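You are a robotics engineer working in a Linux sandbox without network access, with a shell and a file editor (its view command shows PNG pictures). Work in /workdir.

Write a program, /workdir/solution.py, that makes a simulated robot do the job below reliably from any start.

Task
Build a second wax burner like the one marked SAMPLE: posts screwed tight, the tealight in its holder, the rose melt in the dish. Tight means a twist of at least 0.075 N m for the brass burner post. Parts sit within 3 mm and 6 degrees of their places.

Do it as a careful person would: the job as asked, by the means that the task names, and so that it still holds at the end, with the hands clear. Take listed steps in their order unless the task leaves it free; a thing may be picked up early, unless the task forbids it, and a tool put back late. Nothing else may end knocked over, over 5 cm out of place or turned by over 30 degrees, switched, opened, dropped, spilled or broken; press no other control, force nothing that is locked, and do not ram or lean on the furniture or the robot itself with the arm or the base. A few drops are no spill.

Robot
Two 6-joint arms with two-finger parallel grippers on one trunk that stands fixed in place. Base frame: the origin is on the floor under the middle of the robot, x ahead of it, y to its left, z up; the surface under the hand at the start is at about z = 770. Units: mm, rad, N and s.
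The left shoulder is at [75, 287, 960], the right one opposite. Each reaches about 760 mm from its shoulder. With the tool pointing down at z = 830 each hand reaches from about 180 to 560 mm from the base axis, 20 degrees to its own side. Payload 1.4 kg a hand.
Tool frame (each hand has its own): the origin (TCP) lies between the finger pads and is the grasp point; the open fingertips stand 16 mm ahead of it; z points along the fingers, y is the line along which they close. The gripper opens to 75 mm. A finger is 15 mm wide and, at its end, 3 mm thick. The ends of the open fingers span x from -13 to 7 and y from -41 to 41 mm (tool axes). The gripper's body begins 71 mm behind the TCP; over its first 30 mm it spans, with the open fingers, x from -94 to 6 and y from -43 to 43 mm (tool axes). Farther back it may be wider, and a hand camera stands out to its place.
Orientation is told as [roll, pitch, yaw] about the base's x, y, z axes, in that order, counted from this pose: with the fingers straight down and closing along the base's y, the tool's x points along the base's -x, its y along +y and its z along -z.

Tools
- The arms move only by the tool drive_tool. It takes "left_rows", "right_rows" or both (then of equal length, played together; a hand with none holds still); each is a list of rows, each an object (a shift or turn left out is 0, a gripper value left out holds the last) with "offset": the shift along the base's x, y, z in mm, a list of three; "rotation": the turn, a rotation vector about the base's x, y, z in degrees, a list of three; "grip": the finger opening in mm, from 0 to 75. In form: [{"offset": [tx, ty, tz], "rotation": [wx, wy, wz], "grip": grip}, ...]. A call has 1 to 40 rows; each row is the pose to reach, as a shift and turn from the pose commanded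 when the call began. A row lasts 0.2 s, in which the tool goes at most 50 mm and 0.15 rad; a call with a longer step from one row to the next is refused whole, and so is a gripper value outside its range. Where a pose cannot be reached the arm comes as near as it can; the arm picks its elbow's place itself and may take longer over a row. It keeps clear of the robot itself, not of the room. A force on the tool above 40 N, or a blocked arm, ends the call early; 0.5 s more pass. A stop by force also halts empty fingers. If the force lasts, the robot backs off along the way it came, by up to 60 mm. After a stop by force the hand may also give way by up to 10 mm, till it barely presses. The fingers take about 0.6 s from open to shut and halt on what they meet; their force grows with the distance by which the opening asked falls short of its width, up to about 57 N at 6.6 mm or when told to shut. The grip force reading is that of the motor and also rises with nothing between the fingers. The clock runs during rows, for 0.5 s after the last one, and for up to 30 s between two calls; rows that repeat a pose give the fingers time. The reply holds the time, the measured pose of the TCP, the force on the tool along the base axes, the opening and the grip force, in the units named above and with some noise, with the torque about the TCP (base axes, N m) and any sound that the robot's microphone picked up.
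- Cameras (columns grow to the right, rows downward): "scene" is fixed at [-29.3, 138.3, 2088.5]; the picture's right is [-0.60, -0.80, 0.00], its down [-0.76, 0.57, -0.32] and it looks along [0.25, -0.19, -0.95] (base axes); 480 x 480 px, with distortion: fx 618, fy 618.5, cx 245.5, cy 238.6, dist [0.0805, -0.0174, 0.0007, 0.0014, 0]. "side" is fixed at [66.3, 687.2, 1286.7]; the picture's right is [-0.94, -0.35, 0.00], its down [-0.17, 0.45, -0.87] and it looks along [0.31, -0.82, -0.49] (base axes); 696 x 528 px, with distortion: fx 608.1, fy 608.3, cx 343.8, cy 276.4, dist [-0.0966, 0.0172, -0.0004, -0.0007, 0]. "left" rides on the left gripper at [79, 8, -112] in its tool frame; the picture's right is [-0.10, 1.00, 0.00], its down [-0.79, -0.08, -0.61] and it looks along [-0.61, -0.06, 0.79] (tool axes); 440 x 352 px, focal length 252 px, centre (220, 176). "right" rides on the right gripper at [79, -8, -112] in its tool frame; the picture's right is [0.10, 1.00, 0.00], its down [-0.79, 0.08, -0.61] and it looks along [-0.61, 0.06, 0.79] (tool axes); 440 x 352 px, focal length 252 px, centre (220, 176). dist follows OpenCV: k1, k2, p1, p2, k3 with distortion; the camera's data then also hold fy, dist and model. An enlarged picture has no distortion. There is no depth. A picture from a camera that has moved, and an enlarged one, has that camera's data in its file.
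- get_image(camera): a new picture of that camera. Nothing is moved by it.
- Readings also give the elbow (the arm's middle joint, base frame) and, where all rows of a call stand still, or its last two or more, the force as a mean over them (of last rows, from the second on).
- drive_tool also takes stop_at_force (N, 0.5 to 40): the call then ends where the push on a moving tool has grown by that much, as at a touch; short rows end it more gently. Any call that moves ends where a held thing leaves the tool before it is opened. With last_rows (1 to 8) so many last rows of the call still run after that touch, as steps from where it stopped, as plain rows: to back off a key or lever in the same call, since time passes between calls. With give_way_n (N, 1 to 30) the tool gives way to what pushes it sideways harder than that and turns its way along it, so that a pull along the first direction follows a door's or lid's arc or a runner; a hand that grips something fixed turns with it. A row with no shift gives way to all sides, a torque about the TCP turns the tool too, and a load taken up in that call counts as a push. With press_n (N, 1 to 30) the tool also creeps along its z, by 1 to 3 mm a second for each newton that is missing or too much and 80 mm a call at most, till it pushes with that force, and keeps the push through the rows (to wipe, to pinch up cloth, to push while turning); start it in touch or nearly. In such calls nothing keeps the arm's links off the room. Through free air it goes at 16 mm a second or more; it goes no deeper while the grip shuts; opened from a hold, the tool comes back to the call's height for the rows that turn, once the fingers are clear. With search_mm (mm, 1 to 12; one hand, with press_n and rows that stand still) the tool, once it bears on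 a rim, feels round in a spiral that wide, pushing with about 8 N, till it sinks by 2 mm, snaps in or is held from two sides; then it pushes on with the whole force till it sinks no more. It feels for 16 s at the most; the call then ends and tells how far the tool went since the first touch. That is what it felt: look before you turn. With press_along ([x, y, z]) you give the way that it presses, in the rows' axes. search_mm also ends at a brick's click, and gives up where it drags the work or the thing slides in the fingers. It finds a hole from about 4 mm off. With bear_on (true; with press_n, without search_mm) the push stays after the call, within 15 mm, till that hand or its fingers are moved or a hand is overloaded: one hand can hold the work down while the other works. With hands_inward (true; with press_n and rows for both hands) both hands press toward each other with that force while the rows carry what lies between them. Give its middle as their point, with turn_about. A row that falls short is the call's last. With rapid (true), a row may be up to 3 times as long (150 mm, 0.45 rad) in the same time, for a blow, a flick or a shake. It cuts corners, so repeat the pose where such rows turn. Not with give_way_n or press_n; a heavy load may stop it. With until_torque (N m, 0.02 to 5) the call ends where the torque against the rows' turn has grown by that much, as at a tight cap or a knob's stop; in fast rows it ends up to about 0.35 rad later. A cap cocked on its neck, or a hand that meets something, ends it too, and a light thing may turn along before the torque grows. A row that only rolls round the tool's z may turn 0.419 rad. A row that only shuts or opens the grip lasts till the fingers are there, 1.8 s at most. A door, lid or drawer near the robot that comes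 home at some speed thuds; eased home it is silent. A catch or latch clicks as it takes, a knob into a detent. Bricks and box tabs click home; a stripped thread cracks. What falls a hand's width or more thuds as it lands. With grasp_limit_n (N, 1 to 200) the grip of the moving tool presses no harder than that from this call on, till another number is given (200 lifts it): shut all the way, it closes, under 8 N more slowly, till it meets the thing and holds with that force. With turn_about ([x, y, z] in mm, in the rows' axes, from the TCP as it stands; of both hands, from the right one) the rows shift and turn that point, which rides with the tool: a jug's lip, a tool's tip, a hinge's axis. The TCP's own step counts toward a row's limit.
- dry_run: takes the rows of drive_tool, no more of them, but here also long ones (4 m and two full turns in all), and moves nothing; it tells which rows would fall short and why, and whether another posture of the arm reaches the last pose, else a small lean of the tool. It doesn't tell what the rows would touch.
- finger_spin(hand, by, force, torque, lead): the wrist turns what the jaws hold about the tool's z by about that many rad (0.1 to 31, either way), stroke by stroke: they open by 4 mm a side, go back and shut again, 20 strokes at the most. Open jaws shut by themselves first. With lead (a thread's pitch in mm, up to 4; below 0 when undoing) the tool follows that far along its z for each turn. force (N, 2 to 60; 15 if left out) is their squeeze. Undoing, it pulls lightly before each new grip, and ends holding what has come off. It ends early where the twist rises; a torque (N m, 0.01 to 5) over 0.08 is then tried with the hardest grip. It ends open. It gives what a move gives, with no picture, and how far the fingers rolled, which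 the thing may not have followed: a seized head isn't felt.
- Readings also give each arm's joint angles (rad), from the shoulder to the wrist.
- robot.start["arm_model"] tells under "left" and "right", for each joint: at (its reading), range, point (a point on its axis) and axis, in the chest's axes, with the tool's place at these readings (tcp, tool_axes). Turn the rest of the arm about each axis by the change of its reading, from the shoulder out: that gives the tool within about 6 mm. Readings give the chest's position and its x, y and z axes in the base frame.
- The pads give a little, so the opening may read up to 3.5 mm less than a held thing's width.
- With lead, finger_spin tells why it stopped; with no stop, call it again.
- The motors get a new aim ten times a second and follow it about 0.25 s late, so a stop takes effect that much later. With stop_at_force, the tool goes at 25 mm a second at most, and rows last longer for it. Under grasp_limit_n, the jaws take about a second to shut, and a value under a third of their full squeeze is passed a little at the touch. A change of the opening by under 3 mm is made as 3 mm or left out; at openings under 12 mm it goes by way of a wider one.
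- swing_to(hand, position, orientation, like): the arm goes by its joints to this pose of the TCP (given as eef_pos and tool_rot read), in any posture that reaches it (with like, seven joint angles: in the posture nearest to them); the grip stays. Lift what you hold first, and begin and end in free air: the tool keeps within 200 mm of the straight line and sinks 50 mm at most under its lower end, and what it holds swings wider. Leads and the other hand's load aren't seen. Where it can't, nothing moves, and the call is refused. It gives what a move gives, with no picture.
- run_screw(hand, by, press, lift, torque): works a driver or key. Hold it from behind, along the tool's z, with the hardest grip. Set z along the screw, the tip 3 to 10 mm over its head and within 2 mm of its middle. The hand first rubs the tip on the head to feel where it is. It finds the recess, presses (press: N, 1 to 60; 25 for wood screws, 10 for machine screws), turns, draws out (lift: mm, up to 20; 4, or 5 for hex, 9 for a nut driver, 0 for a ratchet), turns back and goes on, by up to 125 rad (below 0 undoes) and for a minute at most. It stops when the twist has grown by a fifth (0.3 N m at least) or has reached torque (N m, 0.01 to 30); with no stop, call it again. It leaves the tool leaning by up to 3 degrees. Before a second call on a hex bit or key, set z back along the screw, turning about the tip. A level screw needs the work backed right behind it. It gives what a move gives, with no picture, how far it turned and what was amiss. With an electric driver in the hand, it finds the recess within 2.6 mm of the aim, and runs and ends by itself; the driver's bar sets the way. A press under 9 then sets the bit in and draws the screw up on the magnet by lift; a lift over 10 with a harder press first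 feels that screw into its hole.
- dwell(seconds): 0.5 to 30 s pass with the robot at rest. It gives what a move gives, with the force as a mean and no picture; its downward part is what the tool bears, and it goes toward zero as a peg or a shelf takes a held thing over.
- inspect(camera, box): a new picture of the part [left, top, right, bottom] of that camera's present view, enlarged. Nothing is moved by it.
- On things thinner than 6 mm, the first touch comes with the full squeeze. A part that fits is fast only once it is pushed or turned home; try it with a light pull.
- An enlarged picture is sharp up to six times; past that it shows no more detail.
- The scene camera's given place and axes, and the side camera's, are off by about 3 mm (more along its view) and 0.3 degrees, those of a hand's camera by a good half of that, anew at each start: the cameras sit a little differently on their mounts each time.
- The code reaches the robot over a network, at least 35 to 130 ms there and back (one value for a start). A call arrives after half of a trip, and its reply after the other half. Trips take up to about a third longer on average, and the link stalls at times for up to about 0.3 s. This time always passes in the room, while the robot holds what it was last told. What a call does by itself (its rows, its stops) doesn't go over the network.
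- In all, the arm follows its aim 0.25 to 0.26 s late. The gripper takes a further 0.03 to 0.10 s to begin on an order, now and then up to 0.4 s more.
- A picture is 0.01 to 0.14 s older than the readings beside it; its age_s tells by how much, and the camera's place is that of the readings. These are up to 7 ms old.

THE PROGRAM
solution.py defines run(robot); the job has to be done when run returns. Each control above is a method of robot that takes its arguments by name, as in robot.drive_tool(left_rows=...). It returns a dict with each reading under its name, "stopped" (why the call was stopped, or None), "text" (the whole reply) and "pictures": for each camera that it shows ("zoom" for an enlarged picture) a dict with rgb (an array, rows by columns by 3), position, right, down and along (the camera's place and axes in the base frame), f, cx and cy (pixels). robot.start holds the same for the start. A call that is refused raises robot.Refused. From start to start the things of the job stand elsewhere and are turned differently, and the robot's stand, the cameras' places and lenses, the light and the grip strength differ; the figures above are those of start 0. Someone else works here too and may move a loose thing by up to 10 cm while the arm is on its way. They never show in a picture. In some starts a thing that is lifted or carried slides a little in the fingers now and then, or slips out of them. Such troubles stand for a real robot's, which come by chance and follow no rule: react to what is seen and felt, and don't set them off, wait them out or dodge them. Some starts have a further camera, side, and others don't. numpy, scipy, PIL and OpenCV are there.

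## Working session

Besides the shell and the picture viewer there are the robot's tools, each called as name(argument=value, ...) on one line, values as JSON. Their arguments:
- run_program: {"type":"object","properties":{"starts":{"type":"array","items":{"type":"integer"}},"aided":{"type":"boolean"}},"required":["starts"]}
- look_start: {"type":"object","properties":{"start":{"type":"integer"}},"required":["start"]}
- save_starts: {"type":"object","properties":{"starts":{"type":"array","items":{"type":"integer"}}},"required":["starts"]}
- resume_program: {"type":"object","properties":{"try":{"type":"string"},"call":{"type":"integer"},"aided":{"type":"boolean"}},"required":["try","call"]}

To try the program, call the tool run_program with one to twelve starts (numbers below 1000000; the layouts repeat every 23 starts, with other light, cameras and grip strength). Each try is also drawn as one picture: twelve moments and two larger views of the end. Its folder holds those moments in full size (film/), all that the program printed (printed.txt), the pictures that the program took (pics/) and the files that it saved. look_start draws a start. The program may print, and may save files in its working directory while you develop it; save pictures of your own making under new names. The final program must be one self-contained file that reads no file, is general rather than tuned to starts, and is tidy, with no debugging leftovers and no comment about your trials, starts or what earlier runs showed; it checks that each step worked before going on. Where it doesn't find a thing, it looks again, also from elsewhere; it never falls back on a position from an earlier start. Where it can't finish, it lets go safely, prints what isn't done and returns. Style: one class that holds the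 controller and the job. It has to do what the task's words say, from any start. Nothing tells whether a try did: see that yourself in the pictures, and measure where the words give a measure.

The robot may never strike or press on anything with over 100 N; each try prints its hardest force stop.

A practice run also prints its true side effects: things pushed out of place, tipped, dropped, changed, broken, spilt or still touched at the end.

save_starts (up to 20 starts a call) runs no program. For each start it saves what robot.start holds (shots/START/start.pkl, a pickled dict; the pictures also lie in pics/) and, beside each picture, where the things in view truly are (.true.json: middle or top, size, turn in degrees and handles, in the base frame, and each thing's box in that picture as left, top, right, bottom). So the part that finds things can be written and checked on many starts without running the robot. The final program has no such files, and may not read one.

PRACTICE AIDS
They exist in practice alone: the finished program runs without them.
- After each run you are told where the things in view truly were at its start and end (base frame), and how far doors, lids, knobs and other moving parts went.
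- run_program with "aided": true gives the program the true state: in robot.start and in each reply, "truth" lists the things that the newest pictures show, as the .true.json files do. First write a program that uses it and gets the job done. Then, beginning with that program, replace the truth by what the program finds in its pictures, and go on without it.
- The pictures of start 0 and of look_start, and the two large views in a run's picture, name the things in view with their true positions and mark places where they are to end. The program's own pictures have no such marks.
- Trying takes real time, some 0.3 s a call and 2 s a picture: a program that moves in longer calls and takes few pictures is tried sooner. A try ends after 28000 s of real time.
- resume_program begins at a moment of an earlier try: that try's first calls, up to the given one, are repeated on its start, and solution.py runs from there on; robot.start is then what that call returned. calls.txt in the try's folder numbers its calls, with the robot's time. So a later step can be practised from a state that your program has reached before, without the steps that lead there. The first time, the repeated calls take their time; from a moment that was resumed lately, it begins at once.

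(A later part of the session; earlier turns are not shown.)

run_program(starts=[1208,1209,1210,1211,1212,1213,1214,1215,1216,1217,1218,1219], aided=false)

```text
start 1208: the program ran to its end; ended at 1694 s after 794 calls; force stops 0; side effects: none; picture: runs/055_start1208/film.png
truly, at the start (base frame, mm): slate burner base middle [406.0, 24.0, 784.0], turned -90.0 degrees; tealight holder middle [299.0, 14.0, 777.0], turned -81.0 degrees; tealight middle [345.0, -314.0, 778.0], turned -174.0 degrees; wooden burner ring middle [379.0, -146.0, 776.0], turned -132.0 degrees; melting dish middle [392.0, 185.0, 782.0], turned -58.0 degrees; wax rose melt middle [372.0, 282.0, 787.0], turned 6.0 degrees; brass burner post middle [590.0, 243.0, 824.0], turned -96.0 degrees; brass burner post middle [584.0, 188.0, 824.0], turned -96.0 degrees; brass burner post middle [578.0, 133.0, 824.0], turned -96.0 degrees; small candle box middle [618.0, 90.0, 1147.0], turned -92.0 degrees; small candle box middle [628.0, 370.0, 1147.0], turned -90.0 degrees; sample wax burner middle [632.0, -180.0, 846.0], turned -90.0 degrees
truly, at the end (base frame, mm): slate burner base middle [357.0, 99.0, 784.0], turned -152.0 degrees; tealight holder middle [356.0, 99.0, 793.0], turned -167.0 degrees; tealight middle [355.0, 100.0, 799.0], turned -116.0 degrees; wooden burner ring middle [356.0, 99.0, 881.0], turned -152.0 degrees; melting dish middle [356.0, 98.0, 887.0], turned -9.0 degrees; wax rose melt middle [356.0, 98.0, 896.0], turned -27.0 degrees; brass burner post middle [311.0, 101.0, 838.0], turned -83.0 degrees; brass burner post middle [381.0, 139.0, 838.0], turned 171.0 degrees; brass burner post middle [378.0, 59.0, 838.0], turned 88.0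 degrees; measuring jug middle [415.0, -532.0, 830.0], turned 70.0 degrees; six-petal silicone mould middle [628.0, -350.0, 1119.0], turned 90.0 degrees; small candle box middle [628.0, 370.0, 1147.0], turned -90.0 degrees; small candle box middle [618.0, 280.0, 1147.0], turned -85.0 degrees; post block middle [574.0, 191.0, 781.0], turned -100.0 degrees; top hutch drawer middle [427.0, -250.0, 604.0], slid to 0.0 (shut 0.0, open 368.0); small candle box middle [628.0, 190.0, 1147.0], turned -95.0 degrees
truly, parts that move: top hutch drawer slides from 0 (shut) to 368 (open) mm: 0 at the start, 0 to 0 on the way, 0 at the end; left hutch door turns from 0 (shut) to 108 (open) degrees: 0 at the start, 0 to 0 on the way, 0 at the end; middle hutch drawer slides from 0 (shut) to 368 (open) mm: 0 at the start, 0 to 0 on the way, 0 at the end
The wax burner is built.

start 1209: the program ran to its end; ended at 2511 s after 1339 calls; force stops 0; side effects: none; picture: runs/055_start1209/film.png
truly, at the start (base frame, mm): slate burner base middle [547.0, 29.0, 784.0], turned -146.0 degrees; tealight holder middle [699.0, 17.0, 777.0], turned -93.0 degrees; tealight middle [470.0, -273.0, 778.0], turned -127.0 degrees; wooden burner ring middle [581.0, -215.0, 776.0], turned -4.0 degrees; melting dish middle [463.0, -151.0, 782.0], turned -1.0 degrees; wax rose melt middle [649.0, 271.0, 787.0], turned 84.0 degrees; brass burner post middle [524.0, 281.0, 824.0], turned -95.0 degrees; brass burner post middle [520.0, 226.0, 824.0], turned -95.0 degrees; brass burner post middle [515.0, 171.0, 824.0], turned -95.0 degrees; measuring jug middle [564.0, -533.0, 830.0], turned 70.0 degrees; post block middle [520.0, 226.0, 781.0], turned -95.0 degrees
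truly, at the end (base frame, mm): slate burner base middle [484.0, -201.0, 784.0], turned 179.0 degrees; tealight holder middle [484.0, -201.0, 793.0], turned 167.0 degrees; tealight middle [484.0, -202.0, 799.0], turned 173.0 degrees; wooden burner ring middle [484.0, -201.0, 881.0], turned -61.0 degrees; melting dish middle [483.0, -201.0, 887.0], turned 4.0 degrees; wax rose melt middle [484.0, -200.0, 896.0], turned 37.0 degrees; brass burner post middle [524.0, -179.0, 838.0], turned -171.0 degrees; brass burner post middle [445.0, -177.0, 838.0], turned -167.0 degrees; brass burner post middle [483.0, -247.0, 838.0], turned -90.0 degrees; measuring jug middle [564.0, -533.0, 830.0], turned 70.0 degrees; post block middle [509.0, 225.0, 781.0], turned -93.0 degrees
truly, parts that move: top hutch drawer slides from 0 (shut) to 368 (open) mm: 0 at the start, 0 to 0 on the way, 0 at the end; middle hutch drawer slides from 0 (shut) to 368 (open) mm: 0 at the start, 0 to 0 on the way, 0 at the end; left hutch door turns from 0 (shut) to 108 (open) degrees: 0 at the start, 0 to 0 on the way, 0 at the end
The wax burner is built.

start 1210: the program ran to its end; ended at 1885 s after 963 calls; force stops 0; side effects: none; picture: runs/055_start1210/film.png
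truly, at the start (base frame, mm): slate burner base middle [587.0, -173.0, 784.0], turned -94.0 degrees; tealight holder middle [438.0, -73.0, 777.0], turned 176.0 degrees; tealight middle [398.0, -217.0, 778.0], turned -78.0 degrees; wooden burner ring middle [440.0, -341.0, 776.0], turned -111.0 degrees; melting dish middle [319.0, 3.0, 782.0], turned -72.0 degrees; wax rose melt middle [402.0, 156.0, 787.0], turned -159.0 degrees; brass burner post middle [487.0, 155.0, 824.0], turned -92.0 degrees; brass burner post middle [485.0, 100.0, 824.0], turned -92.0 degrees; brass burner post middle [483.0, 45.0, 824.0], turned -92.0 degrees; small candle box middle [618.0, -60.0, 1147.0], turned -92.0 degrees; post block middle [485.0, 100.0, 781.0], turned -92.0 degrees; small candle box middle [628.0, 40.0, 1147.0], turned -95.0 degrees; sample wax burner middle [632.0, -330.0, 846.0], turned -90.0 degrees; small candle box middle [628.0, 220.0, 1147.0], turned -90.0 degrees
truly, at the end (base frame, mm): slate burner base middle [354.0, -71.0, 784.0], turned -117.0 degrees; tealight holder middle [354.0, -71.0, 793.0], turned 135.0 degrees; tealight middle [354.0, -71.0, 799.0], turned -115.0 degrees; wooden burner ring middle [354.0, -70.0, 881.0], turned -117.0 degrees; melting dish middle [355.0, -70.0, 887.0], turned -79.0 degrees; wax rose melt middle [354.0, -69.0, 896.0], turned 169.0 degrees; brass burner post middle [315.0, -96.0, 838.0], turned -129.0 degrees; brass burner post middle [351.0, -25.0, 838.0], turned 175.0 degrees; brass burner post middle [395.0, -91.0, 838.0], turned 134.0 degrees; measuring jug middle [415.0, -682.0, 830.0], turned 70.0 degrees; top hutch drawer middle [427.0, -400.0, 604.0], slid to 0.0 (shut 0.0, open 368.0); sample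 wax burner middle [632.0, -330.0, 846.0], turned -90.0 degrees; post block middle [480.0, 96.0, 781.0], turned -93.0 degrees; small candle box middle [628.0, 220.0, 1147.0], turned -90.0 degrees
truly, parts that move: top hutch drawer slides from 0 (shut) to 368 (open) mm: 0 at the start, 0 to 0 on the way, 0 at the end; left hutch door turns from 0 (shut) to 108 (open) degrees: 0 at the start, 0 to 0 on the way, 0 at the end; middle hutch drawer slides from 0 (shut) to 368 (open) mm: 0 at the start, 0 to 0 on the way, 0 at the end
The wax burner is built.

start 1211: the program ran to its end; ended at 1640 s after 798 calls; force stops 0; side effects: none; picture: runs/055_start1211/film.png
truly, at the start (base frame, mm): slate burner base middle [546.0, -92.0, 784.0], turned -43.0 degrees; tealight holder middle [377.0, -115.0, 777.0], turned -82.0 degrees; tealight middle [321.0, -371.0, 778.0], turned 106.0 degrees; wooden burner ring middle [364.0, -252.0, 776.0], turned -82.0 degrees; melting dish middle [331.0, 74.0, 782.0], turned -60.0 degrees; wax rose melt middle [523.0, 38.0, 787.0], turned -141.0 degrees; brass burner post middle [423.0, 194.0, 824.0], turned -89.0 degrees; brass burner post middle [425.0, 139.0, 824.0], turned -89.0 degrees; brass burner post middle [426.0, 84.0, 824.0], turned -89.0 degrees; post block middle [425.0, 139.0, 781.0], turned -89.0 degrees; small candle box middle [618.0, -10.0, 1147.0], turned -92.0 degrees; sample wax burner middle [632.0, -280.0, 846.0], turned -90.0 degrees; small candle box middle [628.0, 270.0, 1147.0], turned -90.0 degrees; small candle box middle [628.0, 90.0, 1147.0], turned -95.0 degrees
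truly, at the end (base frame, mm): slate burner base middle [342.0, -92.0, 784.0], turned -79.0 degrees; tealight holder middle [342.0, -92.0, 793.0], turned -105.0 degrees; tealight middle [341.0, -92.0, 799.0], turned 137.0 degrees; wooden burner ring middle [342.0, -92.0, 881.0], turned -79.0 degrees; melting dish middle [342.0, -92.0, 887.0], turned -94.0 degrees; wax rose melt middle [342.0, -92.0, 896.0], turned -105.0 degrees; brass burner post middle [387.0, -83.0, 838.0], turned 161.0 degrees; brass burner post middle [312.0, -58.0, 838.0], turned -144.0 degrees; brass burner post middle [327.0, -136.0, 838.0], turned -94.0 degrees; measuring jug middle [415.0, -632.0, 830.0], turned 70.0 degrees; post block middle [419.0, 138.0, 781.0], turned -87.0 degrees; six-petal silicone mould middle [628.0, -450.0, 1119.0], turned 90.0 degrees; top hutch drawer middle [427.0, -350.0, 604.0], slid to 0.0 (shut 0.0, open 368.0); small candle box middle [628.0, 270.0, 1147.0], turned -90.0 degrees; nine-petal silicone mould middle [628.0, -560.0, 1119.0], turned 120.0 degrees; sample wax burner middle [632.0, -280.0, 846.0], turned -90.0 degrees
truly, parts that move: top hutch drawer slides from 0 (shut) to 368 (open) mm: 0 at the start, 0 to 0 on the way, 0 at the end; middle hutch drawer slides from 0 (shut) to 368 (open) mm: 0 at the start, 0 to 0 on the way, 0 at the end; left hutch door turns from 0 (shut) to 108 (open) degrees: 0 at the start, 0 to 0 on the way, 0 at the end
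The wax burner is built.

start 1212: the program ran to its end; ended at 1664 s after 769 calls; force stops 0; side effects: none; picture: runs/055_start1212/film.png
truly, at the start (base frame, mm): slate burner base middle [339.0, -46.0, 784.0], turned 24.0 degrees; tealight holder middle [513.0, -97.0, 777.0], turned 103.0 degrees; tealight middle [309.0, -249.0, 778.0], turned 154.0 degrees; wooden burner ring middle [429.0, -226.0, 776.0], turned -100.0 degrees; melting dish middle [344.0, 110.0, 782.0], turned -116.0 degrees; wax rose melt middle [342.0, 199.0, 787.0], turned 169.0 degrees; brass burner post middle [552.0, 156.0, 824.0], turned -106.0 degrees; brass burner post middle [537.0, 104.0, 824.0], turned -106.0 degrees; brass burner post middle [521.0, 51.0, 824.0], turned -106.0 degrees; small candle box middle [618.0, 40.0, 1147.0], turned -92.0 degrees; sample wax burner middle [632.0, -230.0, 846.0], turned -90.0 degrees; post block middle [537.0, 104.0, 781.0], turned -106.0 degrees; small candle box middle [628.0, 320.0, 1147.0], turned -90.0 degrees; six-petal silicone mould middle [628.0, -400.0, 1119.0], turned 90.0 degrees; top hutch drawer middle [427.0, -300.0, 604.0], slid to 0.0 (shut 0.0, open 368.0); small candle box middle [618.0, 230.0, 1147.0], turned -85.0 degrees
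truly, at the end (base frame, mm): slate burner base middle [343.0, -41.0, 784.0], turned 17.0 degrees; tealight holder middle [343.0, -40.0, 793.0], turned 118.0 degrees; tealight middle [342.0, -40.0, 799.0], turned -109.0 degrees; wooden burner ring middle [343.0, -40.0, 881.0], turned -103.0 degrees; melting dish middle [344.0, -40.0, 887.0], turned -114.0 degrees; wax rose melt middle [344.0, -41.0, 896.0], turned 140.0 degrees; brass burner post middle [312.0, -74.0, 838.0], turned -101.0 degrees; brass burner post middle [330.0, 3.0, 838.0], turned -158.0 degrees; brass burner post middle [388.0, -51.0, 838.0], turned -25.0 degrees; measuring jug middle [415.0, -582.0, 830.0], turned 70.0 degrees; six-petal silicone mould middle [628.0, -400.0, 1119.0], turned 90.0 degrees; small candle box middle [628.0, 320.0, 1147.0], turned -90.0 degrees; small candle box middle [618.0, 230.0, 1147.0], turned -85.0 degrees; top hutch drawer middle [427.0, -300.0, 604.0], slid to 0.0 (shut 0.0, open 368.0); sample wax burner middle [632.0, -230.0, 846.0], turned -90.0 degrees; post block middle [526.0, 102.0, 781.0], turned -110.0 degrees
truly, parts that move: top hutch drawer slides from 0 (shut) to 368 (open) mm: 0 at the start, 0 to 0 on the way, 0 at the end; middle hutch drawer slides from 0 (shut) to 368 (open) mm: 0 at the start, 0 to 0 on the way, 0 at the end; left hutch door turns from 0 (shut) to 108 (open) degrees: 0 at the start, 0 to 0 on the way, 0 at the end
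The wax burner is built.

start 1213: the program ran to its end; ended at 1913 s after 920 calls; force stops 0; side effects: none; picture: runs/055_start1213/film.png
truly, at the start (base frame, mm): slate burner base middle [568.0, 45.0, 784.0], turned 105.0 degrees; tealight holder middle [399.0, 20.0, 777.0], turned -114.0 degrees; tealight middle [378.0, -220.0, 778.0], turned 25.0 degrees; wooden burner ring middle [506.0, -175.0, 776.0], turned 119.0 degrees; melting dish middle [374.0, 150.0, 782.0], turned 155.0 degrees; wax rose melt middle [591.0, 345.0, 787.0], turned 9.0 degrees; brass burner post middle [448.0, 353.0, 824.0], turned -92.0 degrees; brass burner post middle [446.0, 298.0, 824.0], turned -92.0 degrees; brass burner post middle [444.0, 243.0, 824.0], turned -92.0 degrees; post block middle [446.0, 298.0, 781.0], turned -92.0 degrees
truly, at the end (base frame, mm): slate burner base middle [381.0, -51.0, 784.0], turned 100.0 degrees; tealight holder middle [381.0, -51.0, 793.0], turned -142.0 degrees; tealight middle [382.0, -52.0, 799.0], turned 92.0 degrees; wooden burner ring middle [381.0, -50.0, 881.0], turned 100.0 degrees; melting dish middle [380.0, -49.0, 887.0], turned 133.0 degrees; wax rose melt middle [381.0, -48.0, 896.0], turned -38.0 degrees; brass burner post middle [396.0, -7.0, 838.0], turned -165.0 degrees; brass burner post middle [335.0, -59.0, 838.0], turned -107.0 degrees; brass burner post middle [410.0, -86.0, 838.0], turned -48.0 degrees; measuring jug middle [464.0, -483.0, 830.0], turned 70.0 degrees; post block middle [439.0, 295.0, 781.0], turned -91.0 degrees; nine-petal silicone mould middle [678.0, -410.0, 1119.0], turned 120.0 degrees; small candle box middle [668.0, 330.0, 1147.0], turned -85.0 degrees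; six-petal silicone mould middle [678.0, -300.0, 1119.0], turned 90.0 degrees; small candle box middle [678.0, 420.0, 1147.0], turned -90.0 degrees; four-petal silicone mould middle [678.0, -530.0, 1119.0], turned 150.0 degrees
truly, parts that move: top hutch drawer slides from 0 (shut) to 368 (open) mm: 0 at the start, 0 to 0 on the way, 0 at the end; left hutch door turns from 0 (shut) to 108 (open) degrees: 0 at the start, 0 to 0 on the way, 0 at the end; middle hutch drawer slides from 0 (shut) to 368 (open) mm: 0 at the start, 0 to 0 on the way, 0 at the end
The wax burner is built.

start 1214: the program ran to its end; ended at 1733 s after 853 calls; force stops 0; side effects: none; picture: runs/055_start1214/film.png
truly, at the start (base frame, mm): slate burner base middle [425.0, -53.0, 784.0], turned -17.0 degrees; tealight holder middle [318.0, -264.0, 777.0], turned -166.0 degrees; tealight middle [318.0, -191.0, 778.0], turned 127.0 degrees; wooden burner ring middle [434.0, -220.0, 776.0], turned 3.0 degrees; melting dish middle [283.0, -4.0, 782.0], turned -168.0 degrees; wax rose melt middle [512.0, 223.0, 787.0], turned 66.0 degrees; brass burner post middle [346.0, 250.0, 824.0], turned -69.0 degrees; brass burner post middle [365.0, 198.0, 824.0], turned -69.0 degrees; brass burner post middle [384.0, 147.0, 824.0], turned -69.0 degrees; post block middle [365.0, 198.0, 781.0], turned -69.0 degrees; small candle box middle [628.0, 140.0, 1147.0], turned -95.0 degrees; small candle box middle [618.0, 230.0, 1147.0], turned -85.0 degrees; small candle box middle [618.0, 40.0, 1147.0], turned -92.0 degrees; sample wax burner middle [632.0, -230.0, 846.0], turned -90.0 degrees
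truly, at the end (base frame, mm): slate burner base middle [361.0, -55.0, 784.0], turned -23.0 degrees; tealight holder middle [362.0, -56.0, 793.0], turned -174.0 degrees; tealight middle [361.0, -56.0, 799.0], turned -175.0 degrees; wooden burner ring middle [361.0, -55.0, 881.0], turned -23.0 degrees; melting dish middle [361.0, -55.0, 887.0], turned 150.0 degrees; wax rose melt middle [361.0, -55.0, 896.0], turned 28.0 degrees; brass burner post middle [379.0, -13.0, 838.0], turned -127.0 degrees; brass burner post middle [316.0, -61.0, 838.0], turned -101.0 degrees; brass burner post middle [389.0, -92.0, 838.0], turned -26.0 degrees; measuring jug middle [414.0, -583.0, 830.0], turned 70.0 degrees; post block middle [360.0, 195.0, 781.0], turned -69.0 degrees; six-petal silicone mould middle [628.0, -400.0, 1119.0], turned 90.0 degrees; nine-petal silicone mould middle [628.0, -510.0, 1119.0], turned 120.0 degrees; small candle box middle [628.0, 320.0, 1147.0], turned -90.0 degrees; top hutch drawer middle [427.0, -300.0, 604.0], slid to 0.0 (shut 0.0, open 368.0); small candle box middle [618.0, 230.0, 1147.0], turned -85.0 degrees
truly, parts that move: top hutch drawer slides from 0 (shut) to 368 (open) mm: 0 at the start, 0 to 0 on the way, 0 at the end; left hutch door turns from 0 (shut) to 108 (open) degrees: 0 at the start, 0 to 0 on the way, 0 at the end; middle hutch drawer slides from 0 (shut) to 368 (open) mm: 0 at the start, 0 to 0 on the way, 0 at the end
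The wax burner is built.

start 1215: the program ran to its end; ended at 1832 s after 930 calls; force stops 0; side effects: none; picture: runs/055_start1215/film.png
truly, at the start (base frame, mm): slate burner base middle [461.0, 44.0, 784.0], turned -89.0 degrees; tealight holder middle [333.0, 81.0, 777.0], turned 93.0 degrees; tealight middle [436.0, -245.0, 778.0], turned -143.0 degrees; wooden burner ring middle [444.0, -103.0, 776.0], turned -88.0 degrees; melting dish middle [322.0, -5.0, 782.0], turned -124.0 degrees; wax rose melt middle [457.0, 387.0, 787.0], turned 134.0 degrees; brass burner post middle [419.0, 269.0, 824.0], turned -101.0 degrees; brass burner post middle [408.0, 215.0, 824.0], turned -101.0 degrees; brass burner post middle [398.0, 161.0, 824.0], turned -101.0 degrees; post block middle [408.0, 215.0, 781.0], turned -101.0 degrees; small candle box middle [618.0, 90.0, 1147.0], turned -92.0 degrees; small candle box middle [628.0, 370.0, 1147.0], turned -90.0 degrees; sample wax burner middle [632.0, -180.0, 846.0], turned -90.0 degrees
truly, at the end (base frame, mm): slate burner base middle [343.0, 22.0, 784.0], turned -115.0 degrees; tealight holder middle [343.0, 23.0, 793.0], turned 92.0 degrees; tealight middle [343.0, 24.0, 799.0], turned -119.0 degrees; wooden burner ring middle [343.0, 22.0, 881.0], turned 5.0 degrees; melting dish middle [342.0, 22.0, 887.0], turned -100.0 degrees; wax rose melt middle [342.0, 22.0, 896.0], turned 88.0 degrees; brass burner post middle [305.0, -4.0, 838.0], turned -102.0 degrees; brass burner post middle [339.0, 68.0, 838.0], turned -144.0 degrees; brass burner post middle [385.0, 2.0, 838.0], turned -39.0 degrees; measuring jug middle [414.0, -533.0, 830.0], turned 70.0 degrees; post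 block middle [403.0, 214.0, 781.0], turned -101.0 degrees; six-petal silicone mould middle [628.0, -350.0, 1119.0], turned 90.0 degrees; nine-petal silicone mould middle [628.0, -460.0, 1119.0], turned 120.0 degrees; small candle box middle [628.0, 370.0, 1147.0], turned -90.0 degrees; small candle box middle [618.0, 280.0, 1147.0], turned -85.0 degrees; top hutch drawer middle [427.0, -250.0, 604.0], slid to 0.0 (shut 0.0, open 368.0)
truly, parts that move: top hutch drawer slides from 0 (shut) to 368 (open) mm: 0 at the start, 0 to 0 on the way, 0 at the end; left hutch door turns from 0 (shut) to 108 (open) degrees: 0 at the start, 0 to 0 on the way, 0 at the end; middle hutch drawer slides from 0 (shut) to 368 (open) mm: 0 at the start, 0 to 0 on the way, 0 at the end
The wax burner is built.

start 1216: the program ran to its end; ended at 1872 s after 920 calls; force stops 0; side effects: none; picture: runs/055_start1216/film.png
truly, at the start (base frame, mm): slate burner base middle [489.0, 27.0, 784.0], turned -121.0 degrees; tealight holder middle [356.0, -85.0, 777.0], turned -162.0 degrees; tealight middle [320.0, -164.0, 778.0], turned 4.0 degrees; wooden burner ring middle [434.0, -264.0, 776.0], turned -3.0 degrees; melting dish middle [324.0, 155.0, 782.0], turned -35.0 degrees; wax rose melt middle [335.0, 325.0, 787.0], turned 156.0 degrees; brass burner post middle [473.0, 312.0, 824.0], turned -80.0 degrees; brass burner post middle [482.0, 258.0, 824.0], turned -80.0 degrees; brass burner post middle [492.0, 204.0, 824.0], turned -80.0 degrees; post block middle [482.0, 258.0, 781.0], turned -80.0 degrees; small candle box middle [618.0, 280.0, 1147.0], turned -85.0 degrees; small candle box middle [628.0, 190.0, 1147.0], turned -95.0 degrees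; small candle box middle [628.0, 370.0, 1147.0], turned -90.0 degrees; small candle box middle [618.0, 90.0, 1147.0], turned -92.0 degrees; sample wax burner middle [632.0, -180.0, 846.0], turned -90.0 degrees
truly, at the end (base frame, mm): slate burner base middle [328.0, 55.0, 784.0], turned 162.0 degrees; tealight holder middle [328.0, 55.0, 793.0], turned 170.0 degrees; tealight middle [328.0, 55.0, 799.0], turned -15.0 degrees; wooden burner ring middle [327.0, 55.0, 881.0], turned 42.0 degrees; melting dish middle [327.0, 55.0, 887.0], turned 2.0 degrees; wax rose melt middle [326.0, 56.0, 896.0], turned 103.0 degrees; brass burner post middle [373.0, 65.0, 838.0], turned 148.0 degrees; brass burner post middle [297.0, 89.0, 838.0], turned -144.0 degrees; brass burner post middle [314.0, 12.0, 838.0], turned -93.0 degrees; measuring jug middle [414.0, -533.0, 830.0], turned 70.0 degrees; post block middle [475.0, 257.0, 781.0], turned -81.0 degrees; six-petal silicone mould middle [628.0, -350.0, 1119.0], turned 90.0 degrees; small candle box middle [628.0, 370.0, 1147.0], turned -90.0 degrees; small candle box middle [618.0, 280.0, 1147.0], turned -85.0 degrees; top hutch drawer middle [427.0, -250.0, 604.0], slid to 0.0 (shut 0.0, open 368.0); small candle box middle [628.0, 190.0, 1147.0], turned -95.0 degrees
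truly, parts that move: top hutch drawer slides from 0 (shut) to 368 (open) mm: 0 at the start, 0 to 0 on the way, 0 at the end; left hutch door turns from 0 (shut) to 108 (open) degrees: 0 at the start, 0 to 0 on the way, 0 at the end; middle hutch drawer slides from 0 (shut) to 368 (open) mm: 0 at the start, 0 to 0 on the way, 0 at the end
The wax burner is built.

start 1217: the program ran to its end; ended at 1810 s after 887 calls; force stops 0; side effects: none; picture: runs/055_start1217/film.png
truly, at the start (base frame, mm): slate burner base middle [504.0, -67.0, 784.0], turned -22.0 degrees; tealight holder middle [378.0, 92.0, 777.0], turned -75.0 degrees; tealight middle [349.0, -175.0, 778.0], turned 60.0 degrees; wooden burner ring middle [504.0, -319.0, 776.0], turned -82.0 degrees; melting dish middle [354.0, -63.0, 782.0], turned -91.0 degrees; wax rose melt middle [387.0, 245.0, 787.0], turned 171.0 degrees; brass burner post middle [513.0, 179.0, 824.0], turned -89.0 degrees; brass burner post middle [514.0, 124.0, 824.0], turned -89.0 degrees; brass burner post middle [514.0, 69.0, 824.0], turned -89.0 degrees; post block middle [514.0, 124.0, 781.0], turned -89.0 degrees; measuring jug middle [464.0, -633.0, 830.0], turned 70.0 degrees; small candle box middle [668.0, 180.0, 1147.0], turned -85.0 degrees; small candle box middle [678.0, 90.0, 1147.0], turned -95.0 degrees; small candle box middle [668.0, -10.0, 1147.0], turned -92.0 degrees; six-petal silicone mould middle [678.0, -450.0, 1119.0], turned 90.0 degrees; nine-petal silicone mould middle [678.0, -560.0, 1119.0], turned 120.0 degrees
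truly, at the end (base frame, mm): slate burner base middle [405.0, -53.0, 784.0], turned -48.0 degrees; tealight holder middle [405.0, -53.0, 793.0], turned -118.0 degrees; tealight middle [405.0, -53.0, 799.0], turned 113.0 degrees; wooden burner ring middle [405.0, -53.0, 881.0], turned -48.0 degrees; melting dish middle [406.0, -54.0, 887.0], turned -84.0 degrees; wax rose melt middle [405.0, -53.0, 896.0], turned 133.0 degrees; brass burner post middle [439.0, -22.0, 838.0], turned -156.0 degrees; brass burner post middle [362.0, -39.0, 838.0], turned -121.0 degrees; brass burner post middle [415.0, -98.0, 838.0], turned -63.0 degrees; measuring jug middle [464.0, -633.0, 830.0], turned 70.0 degrees; post block middle [508.0, 125.0, 781.0], turned -89.0 degrees; six-petal silicone mould middle [678.0, -450.0, 1119.0], turned 90.0 degrees; top hutch drawer middle [477.0, -350.0, 604.0], slid to 0.0 (shut 0.0, open 368.0)
truly, parts that move: top hutch drawer slides from 0 (shut) to 368 (open) mm: 0 at the start, 0 to 0 on the way, 0 at the end; left hutch door turns from 0 (shut) to 108 (open) degrees: 0 at the start, 0 to 0 on the way, 0 at the end; middle hutch drawer slides from 0 (shut) to 368 (open) mm: 0 at the start, 0 to 0 on the way, 0 at the end
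The wax burner is built.

start 1218: the program ran to its end; ended at 1698 s after 799 calls; force stops 0; side effects: none; picture: runs/055_start1218/film.png
truly, at the start (base frame, mm): slate burner base middle [409.0, 25.0, 784.0], turned -89.0 degrees; tealight holder middle [330.0, -137.0, 777.0], turned 51.0 degrees; tealight middle [302.0, -26.0, 778.0], turned -57.0 degrees; wooden burner ring middle [407.0, -271.0, 776.0], turned -110.0 degrees; melting dish middle [465.0, -132.0, 782.0], turned 86.0 degrees; wax rose melt middle [364.0, 219.0, 787.0], turned -137.0 degrees; brass burner post middle [447.0, 268.0, 824.0], turned -88.0 degrees; brass burner post middle [448.0, 213.0, 824.0], turned -88.0 degrees; brass burner post middle [450.0, 158.0, 824.0], turned -88.0 degrees; post block middle [448.0, 213.0, 781.0], turned -88.0 degrees; small candle box middle [618.0, 90.0, 1147.0], turned -92.0 degrees; small candle box middle [628.0, 370.0, 1147.0], turned -90.0 degrees; sample wax burner middle [632.0, -180.0, 846.0], turned -90.0 degrees
truly, at the end (base frame, mm): slate burner base middle [341.0, 67.0, 784.0], turned -118.0 degrees; tealight holder middle [340.0, 67.0, 793.0], turned 29.0 degrees; tealight middle [340.0, 67.0, 799.0], turned -131.0 degrees; wooden burner ring middle [341.0, 66.0, 881.0], turned -118.0 degrees; melting dish middle [342.0, 65.0, 887.0], turned 84.0 degrees; wax rose melt middle [342.0, 66.0, 896.0], turned -154.0 degrees; brass burner post middle [381.0, 45.0, 838.0], turned 115.0 degrees; brass burner post middle [339.0, 113.0, 838.0], turned -144.0 degrees; brass burner post middle [302.0, 42.0, 838.0], turned -60.0 degrees; measuring jug middle [414.0, -533.0, 830.0], turned 70.0 degrees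; post block middle [441.0, 216.0, 781.0], turned -86.0 degrees; six-petal silicone mould middle [628.0, -350.0, 1119.0], turned 90.0 degrees; small candle box middle [628.0, 370.0, 1147.0], turned -90.0 degrees; small candle box middle [618.0, 280.0, 1147.0], turned -85.0 degrees; top hutch drawer middle [427.0, -250.0, 604.0], slid to 0.0 (shut 0.0, open 368.0); small candle box middle [628.0, 190.0, 1147.0], turned -95.0 degrees
truly, parts that move: top hutch drawer slides from 0 (shut) to 368 (open) mm: 0 at the start, 0 to 0 on the way, 0 at the end; middle hutch drawer slides from 0 (shut) to 368 (open) mm: 0 at the start, 0 to 0 on the way, 0 at the end; left hutch door turns from 0 (shut) to 108 (open) degrees: 0 at the start, 0 to 0 on the way, 0 at the end
The wax burner is built.

start 1219: the program ran to its end; ended at 1808 s after 882 calls; force stops 0; side effects: none; picture: runs/055_start1219/film.png
truly, at the start (base frame, mm): slate burner base middle [434.0, -13.0, 784.0], turned -1.0 degrees; tealight holder middle [306.0, -213.0, 777.0], turned 171.0 degrees; tealight middle [335.0, -394.0, 778.0], turned 141.0 degrees; wooden burner ring middle [435.0, -230.0, 776.0], turned -97.0 degrees; melting dish middle [304.0, 49.0, 782.0], turned -73.0 degrees; wax rose melt middle [361.0, 286.0, 787.0], turned -61.0 degrees; brass burner post middle [574.0, 99.0, 824.0], turned -99.0 degrees; brass burner post middle [565.0, 45.0, 824.0], turned -99.0 degrees; brass burner post middle [557.0, -9.0, 824.0], turned -99.0 degrees; post block middle [565.0, 45.0, 781.0], turned -99.0 degrees; sample wax burner middle [632.0, -230.0, 846.0], turned -90.0 degrees; small candle box middle [618.0, 40.0, 1147.0], turned -92.0 degrees; small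 candle box middle [628.0, 140.0, 1147.0], turned -95.0 degrees; small candle box middle [618.0, 230.0, 1147.0], turned -85.0 degrees; six-petal silicone mould middle [628.0, -400.0, 1119.0], turned 90.0 degrees; top hutch drawer middle [427.0, -300.0, 604.0], slid to 0.0 (shut 0.0, open 368.0)
truly, at the end (base frame, mm): slate burner base middle [353.0, -76.0, 784.0], turned -11.0 degrees; tealight holder middle [353.0, -76.0, 793.0], turned 173.0 degrees; tealight middle [352.0, -76.0, 799.0], turned -113.0 degrees; wooden burner ring middle [353.0, -77.0, 881.0], turned -11.0 degrees; melting dish middle [354.0, -78.0, 887.0], turned -42.0 degrees; wax rose melt middle [353.0, -78.0, 896.0], turned -113.0 degrees; brass burner post middle [362.0, -31.0, 838.0], turned -154.0 degrees; brass burner post middle [309.0, -91.0, 838.0], turned -46.0 degrees; brass burner post middle [387.0, -107.0, 838.0], turned -26.0 degrees; measuring jug middle [415.0, -582.0, 830.0], turned 70.0 degrees; six-petal silicone mould middle [628.0, -400.0, 1119.0], turned 90.0 degrees; nine-petal silicone mould middle [628.0, -510.0, 1119.0], turned 120.0 degrees; small candle box middle [628.0, 320.0, 1147.0], turned -90.0 degrees; small candle box middle [618.0, 230.0, 1147.0], turned -85.0 degrees; top hutch drawer middle [427.0, -300.0, 604.0], slid to 0.0 (shut 0.0, open 368.0); sample wax burner middle [632.0, -230.0, 846.0], turned -90.0 degrees
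truly, parts that move: top hutch drawer slides from 0 (shut) to 368 (open) mm: 0 at the start, 0 to 0 on the way, 0 at the end; middle hutch drawer slides from 0 (shut) to 368 (open) mm: 0 at the start, 0 to 0 on the way, 0 at the end; left hutch door turns from 0 (shut) to 108 (open) degrees: 0 at the start, 0 to 0 on the way, 0 at the end
The wax burner is built.
```

```bash
cd /workdir/dev; for r in ../runs/055_*; do echo "== $r"; ./lg $r | grep -E '!!!|let_go|fallen|nudge' | cut -c1-200; done; ./lg ../runs/055_start1213 | tail -60 | cut -c1-170
```

```text
== ../runs/055_start1208
== ../runs/055_start1209
390 !!! put Trouble(the holder does not go into its place)
447 !!! put Trouble(the holder does not go into its place)
1312 2477s nudge rose seat:dish
== ../runs/055_start1210
== ../runs/055_start1211
== ../runs/055_start1212
== ../runs/055_start1213
== ../runs/055_start1214
835 1710s nudge rose seat:dish
== ../runs/055_start1215
908 1798s nudge rose seat:dish
== ../runs/055_start1216
== ../runs/055_start1217
== ../runs/055_start1218
== ../runs/055_start1219
724 !!! go Trouble(the right arm was stopped: stopped in row 3 (right hand): the held thing left the tool; the commanded pose is now the measured one)
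724 1558s let_go right
732 1569s spot_fallen ring
 fallen 738 False
 . 820 r base Mz -0.03 None None None
 press 820 miss [ 0.2 -0.2] off [ 0.2 -0.2 -0.1] m0.68 true []
 lower 820 True [-0.1 -0.1 -0. ] drop 0.0 [0.8, 0.8, 0.5]
 ~ 823 z897 [0.2 0.5 1. ] [-0.3, -0.2, 0.3]
 . 825 r base Mz -0.05 0.70 0.70 0.88 None -50.0
 s 826 ring (array([ 0., -0., -0.]), 0.1) None
 sits ring True
826 1762s install dish
826 1762s pick dish seat:ring
 . 830 l dish Mz 0.01 0.86 0.86 1.00 None -0.0
 ~ 835 z819 [-0.4 0.1 -0.2] [0.2, -0.5, -1.4]
 . 836 l dish Mz 0.02 0.90 0.90 1.00 None -0.0
 ~ 838 z800 [-0.3 0.4 0.6] [0.5, 0.4, -0.3]
 plan left [370. 152. 801. -30. 20. 0.] [ 0. 0. 48.] 32 
 clasp 839 dish 61.6
 h 843 dish [ 6. -0.2 29.6] ax [-0.34 0. -0.94] m0.71 lean 0.0 None open 61.6
843 1790s put left seat:ring
 ~ 848 z945 [ 0.1 -0.6 0.6] [0.8, -1, 0.1]
 . 849 l ring Mz -0.02 0.67 0.67 0.67 None -49.9
 h 850 dish [ 5.9 -0.4 29.7] ax [-0.33 0.01 -0.94] m0.68 lean 0.9 None open 61.2
 ~ 853 z946 [ 0.3 0. -0.5] [-0.8, 0.9, -1]
 ~ 855 z922 [ 0.1 0.8 -0.5] [1.4, -0.3, 0.1]
 . 856 l ring Mz 0.03 0.65 0.65 0.69 None -49.7
 h 857 dish [ 5.8 -0.5 29.8] ax [-0.33 0.01 -0.94] m0.72 lean 0.0 None open 61.2
 ~ 862 z922 [ 0. -0.7 0.8] [-2.1, 2.4, -0.6]
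 ~ 865 z914 [-0.4 0.4 -0.5] [1.1, -2.1, -0.1]
 . 867 l ring Mz -0.03 0.71 0.71 0.64 None -49.8
 press 867 miss [-1.1 1.3] off [-1.1 1.3 -0.1] m0.79 true []
 lower 867 True [-0.7 -0.2 0.2] drop 0.0 [0.5, 0.1, -1.1]
 ~ 870 z910 [0.8 0.6 1.7] [-1.4, 1.6, -0.6]
 . 872 l ring Mz -0.04 0.51 0.51 0.96 None -50.0
 s 873 dish (array([-1.9, -0.2, -0. ]), 0.1) None
 sits dish True
873 1837s install rose
873 1837s pick rose seat:dish
 . 876 l rose Mz 0.0 0.94 0.95 1.00 None -0.0
 ~ 878 z816 [-0.1 -0.4 -0.7] [-0.9, -0.1, 0.3]
 . 879 l rose Mz 0.04 0.81 0.93 1.00 None -0.0
 ~ 885 z801 [-0.4 -0.2 -1. ] [0.2, 0, -0.7]
 plan left [583. 343. 800. 0. 35. -0.] [-35. 0. 38.] 29 
 clasp 886 rose 30.6
 h 890 rose [11.9 -0.1 28. ] ax [-0.57 0. -0.82] m1.00 lean 0.6 None open 30.6
890 1864s put left seat:dish
 ~ 894 z954 [-0.3 -0.6 0.8] [-0.5, 1.3, -0.7]
 . 895 l dish Mz 0.01 0.89 0.89 0.92 None -50.0
 h 896 rose [11.9 -0.1 28. ] ax [-0.57 0. -0.82] m1.00 lean 0.2 None open 30.2
 ~ 900 z954 [ 0.1 -0.6 -0.5] [1.8, -2.1, 1.2]
 ~ 901 z921 [0.3 0.9 0.7] [-0.4, -1, 2.3]
 . 902 l dish Mz -0.01 0.95 0.95 0.65 None -50.0
 h 903 rose [11.7 -0.1 28. ] ax [-0.57 0. -0.82] m1.00 lean 0.1 None open 30.2
 ~ 906 z921 [-0.2 -0.3 -1.2] [-0.2, -0.4, -0.6]
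 ~ 908 z916 [ 0.1 -0.2 0.2] [0.1, -0.7, 0.2]
 ~ 911 z911 [0. 0.5 0.7] [-1.9, 2.1, 0.1]
 lower 911 True [0.1 0.5 2.7] drop 0.0 [-1.9, 2.1, 0.1]
 ~ 914 z913 [ 0.5 -0. 0.9] [-0.6, 0.6, -0.3]
 . 918 l dish Mz 0.02 0.92 0.92 1.00 None -50.0
 s 919 rose (array([-0.5, 0.7, 0. ]), 0.1) None
 sits rose True
PRINT The wax burner is built.
END 1912.9
```

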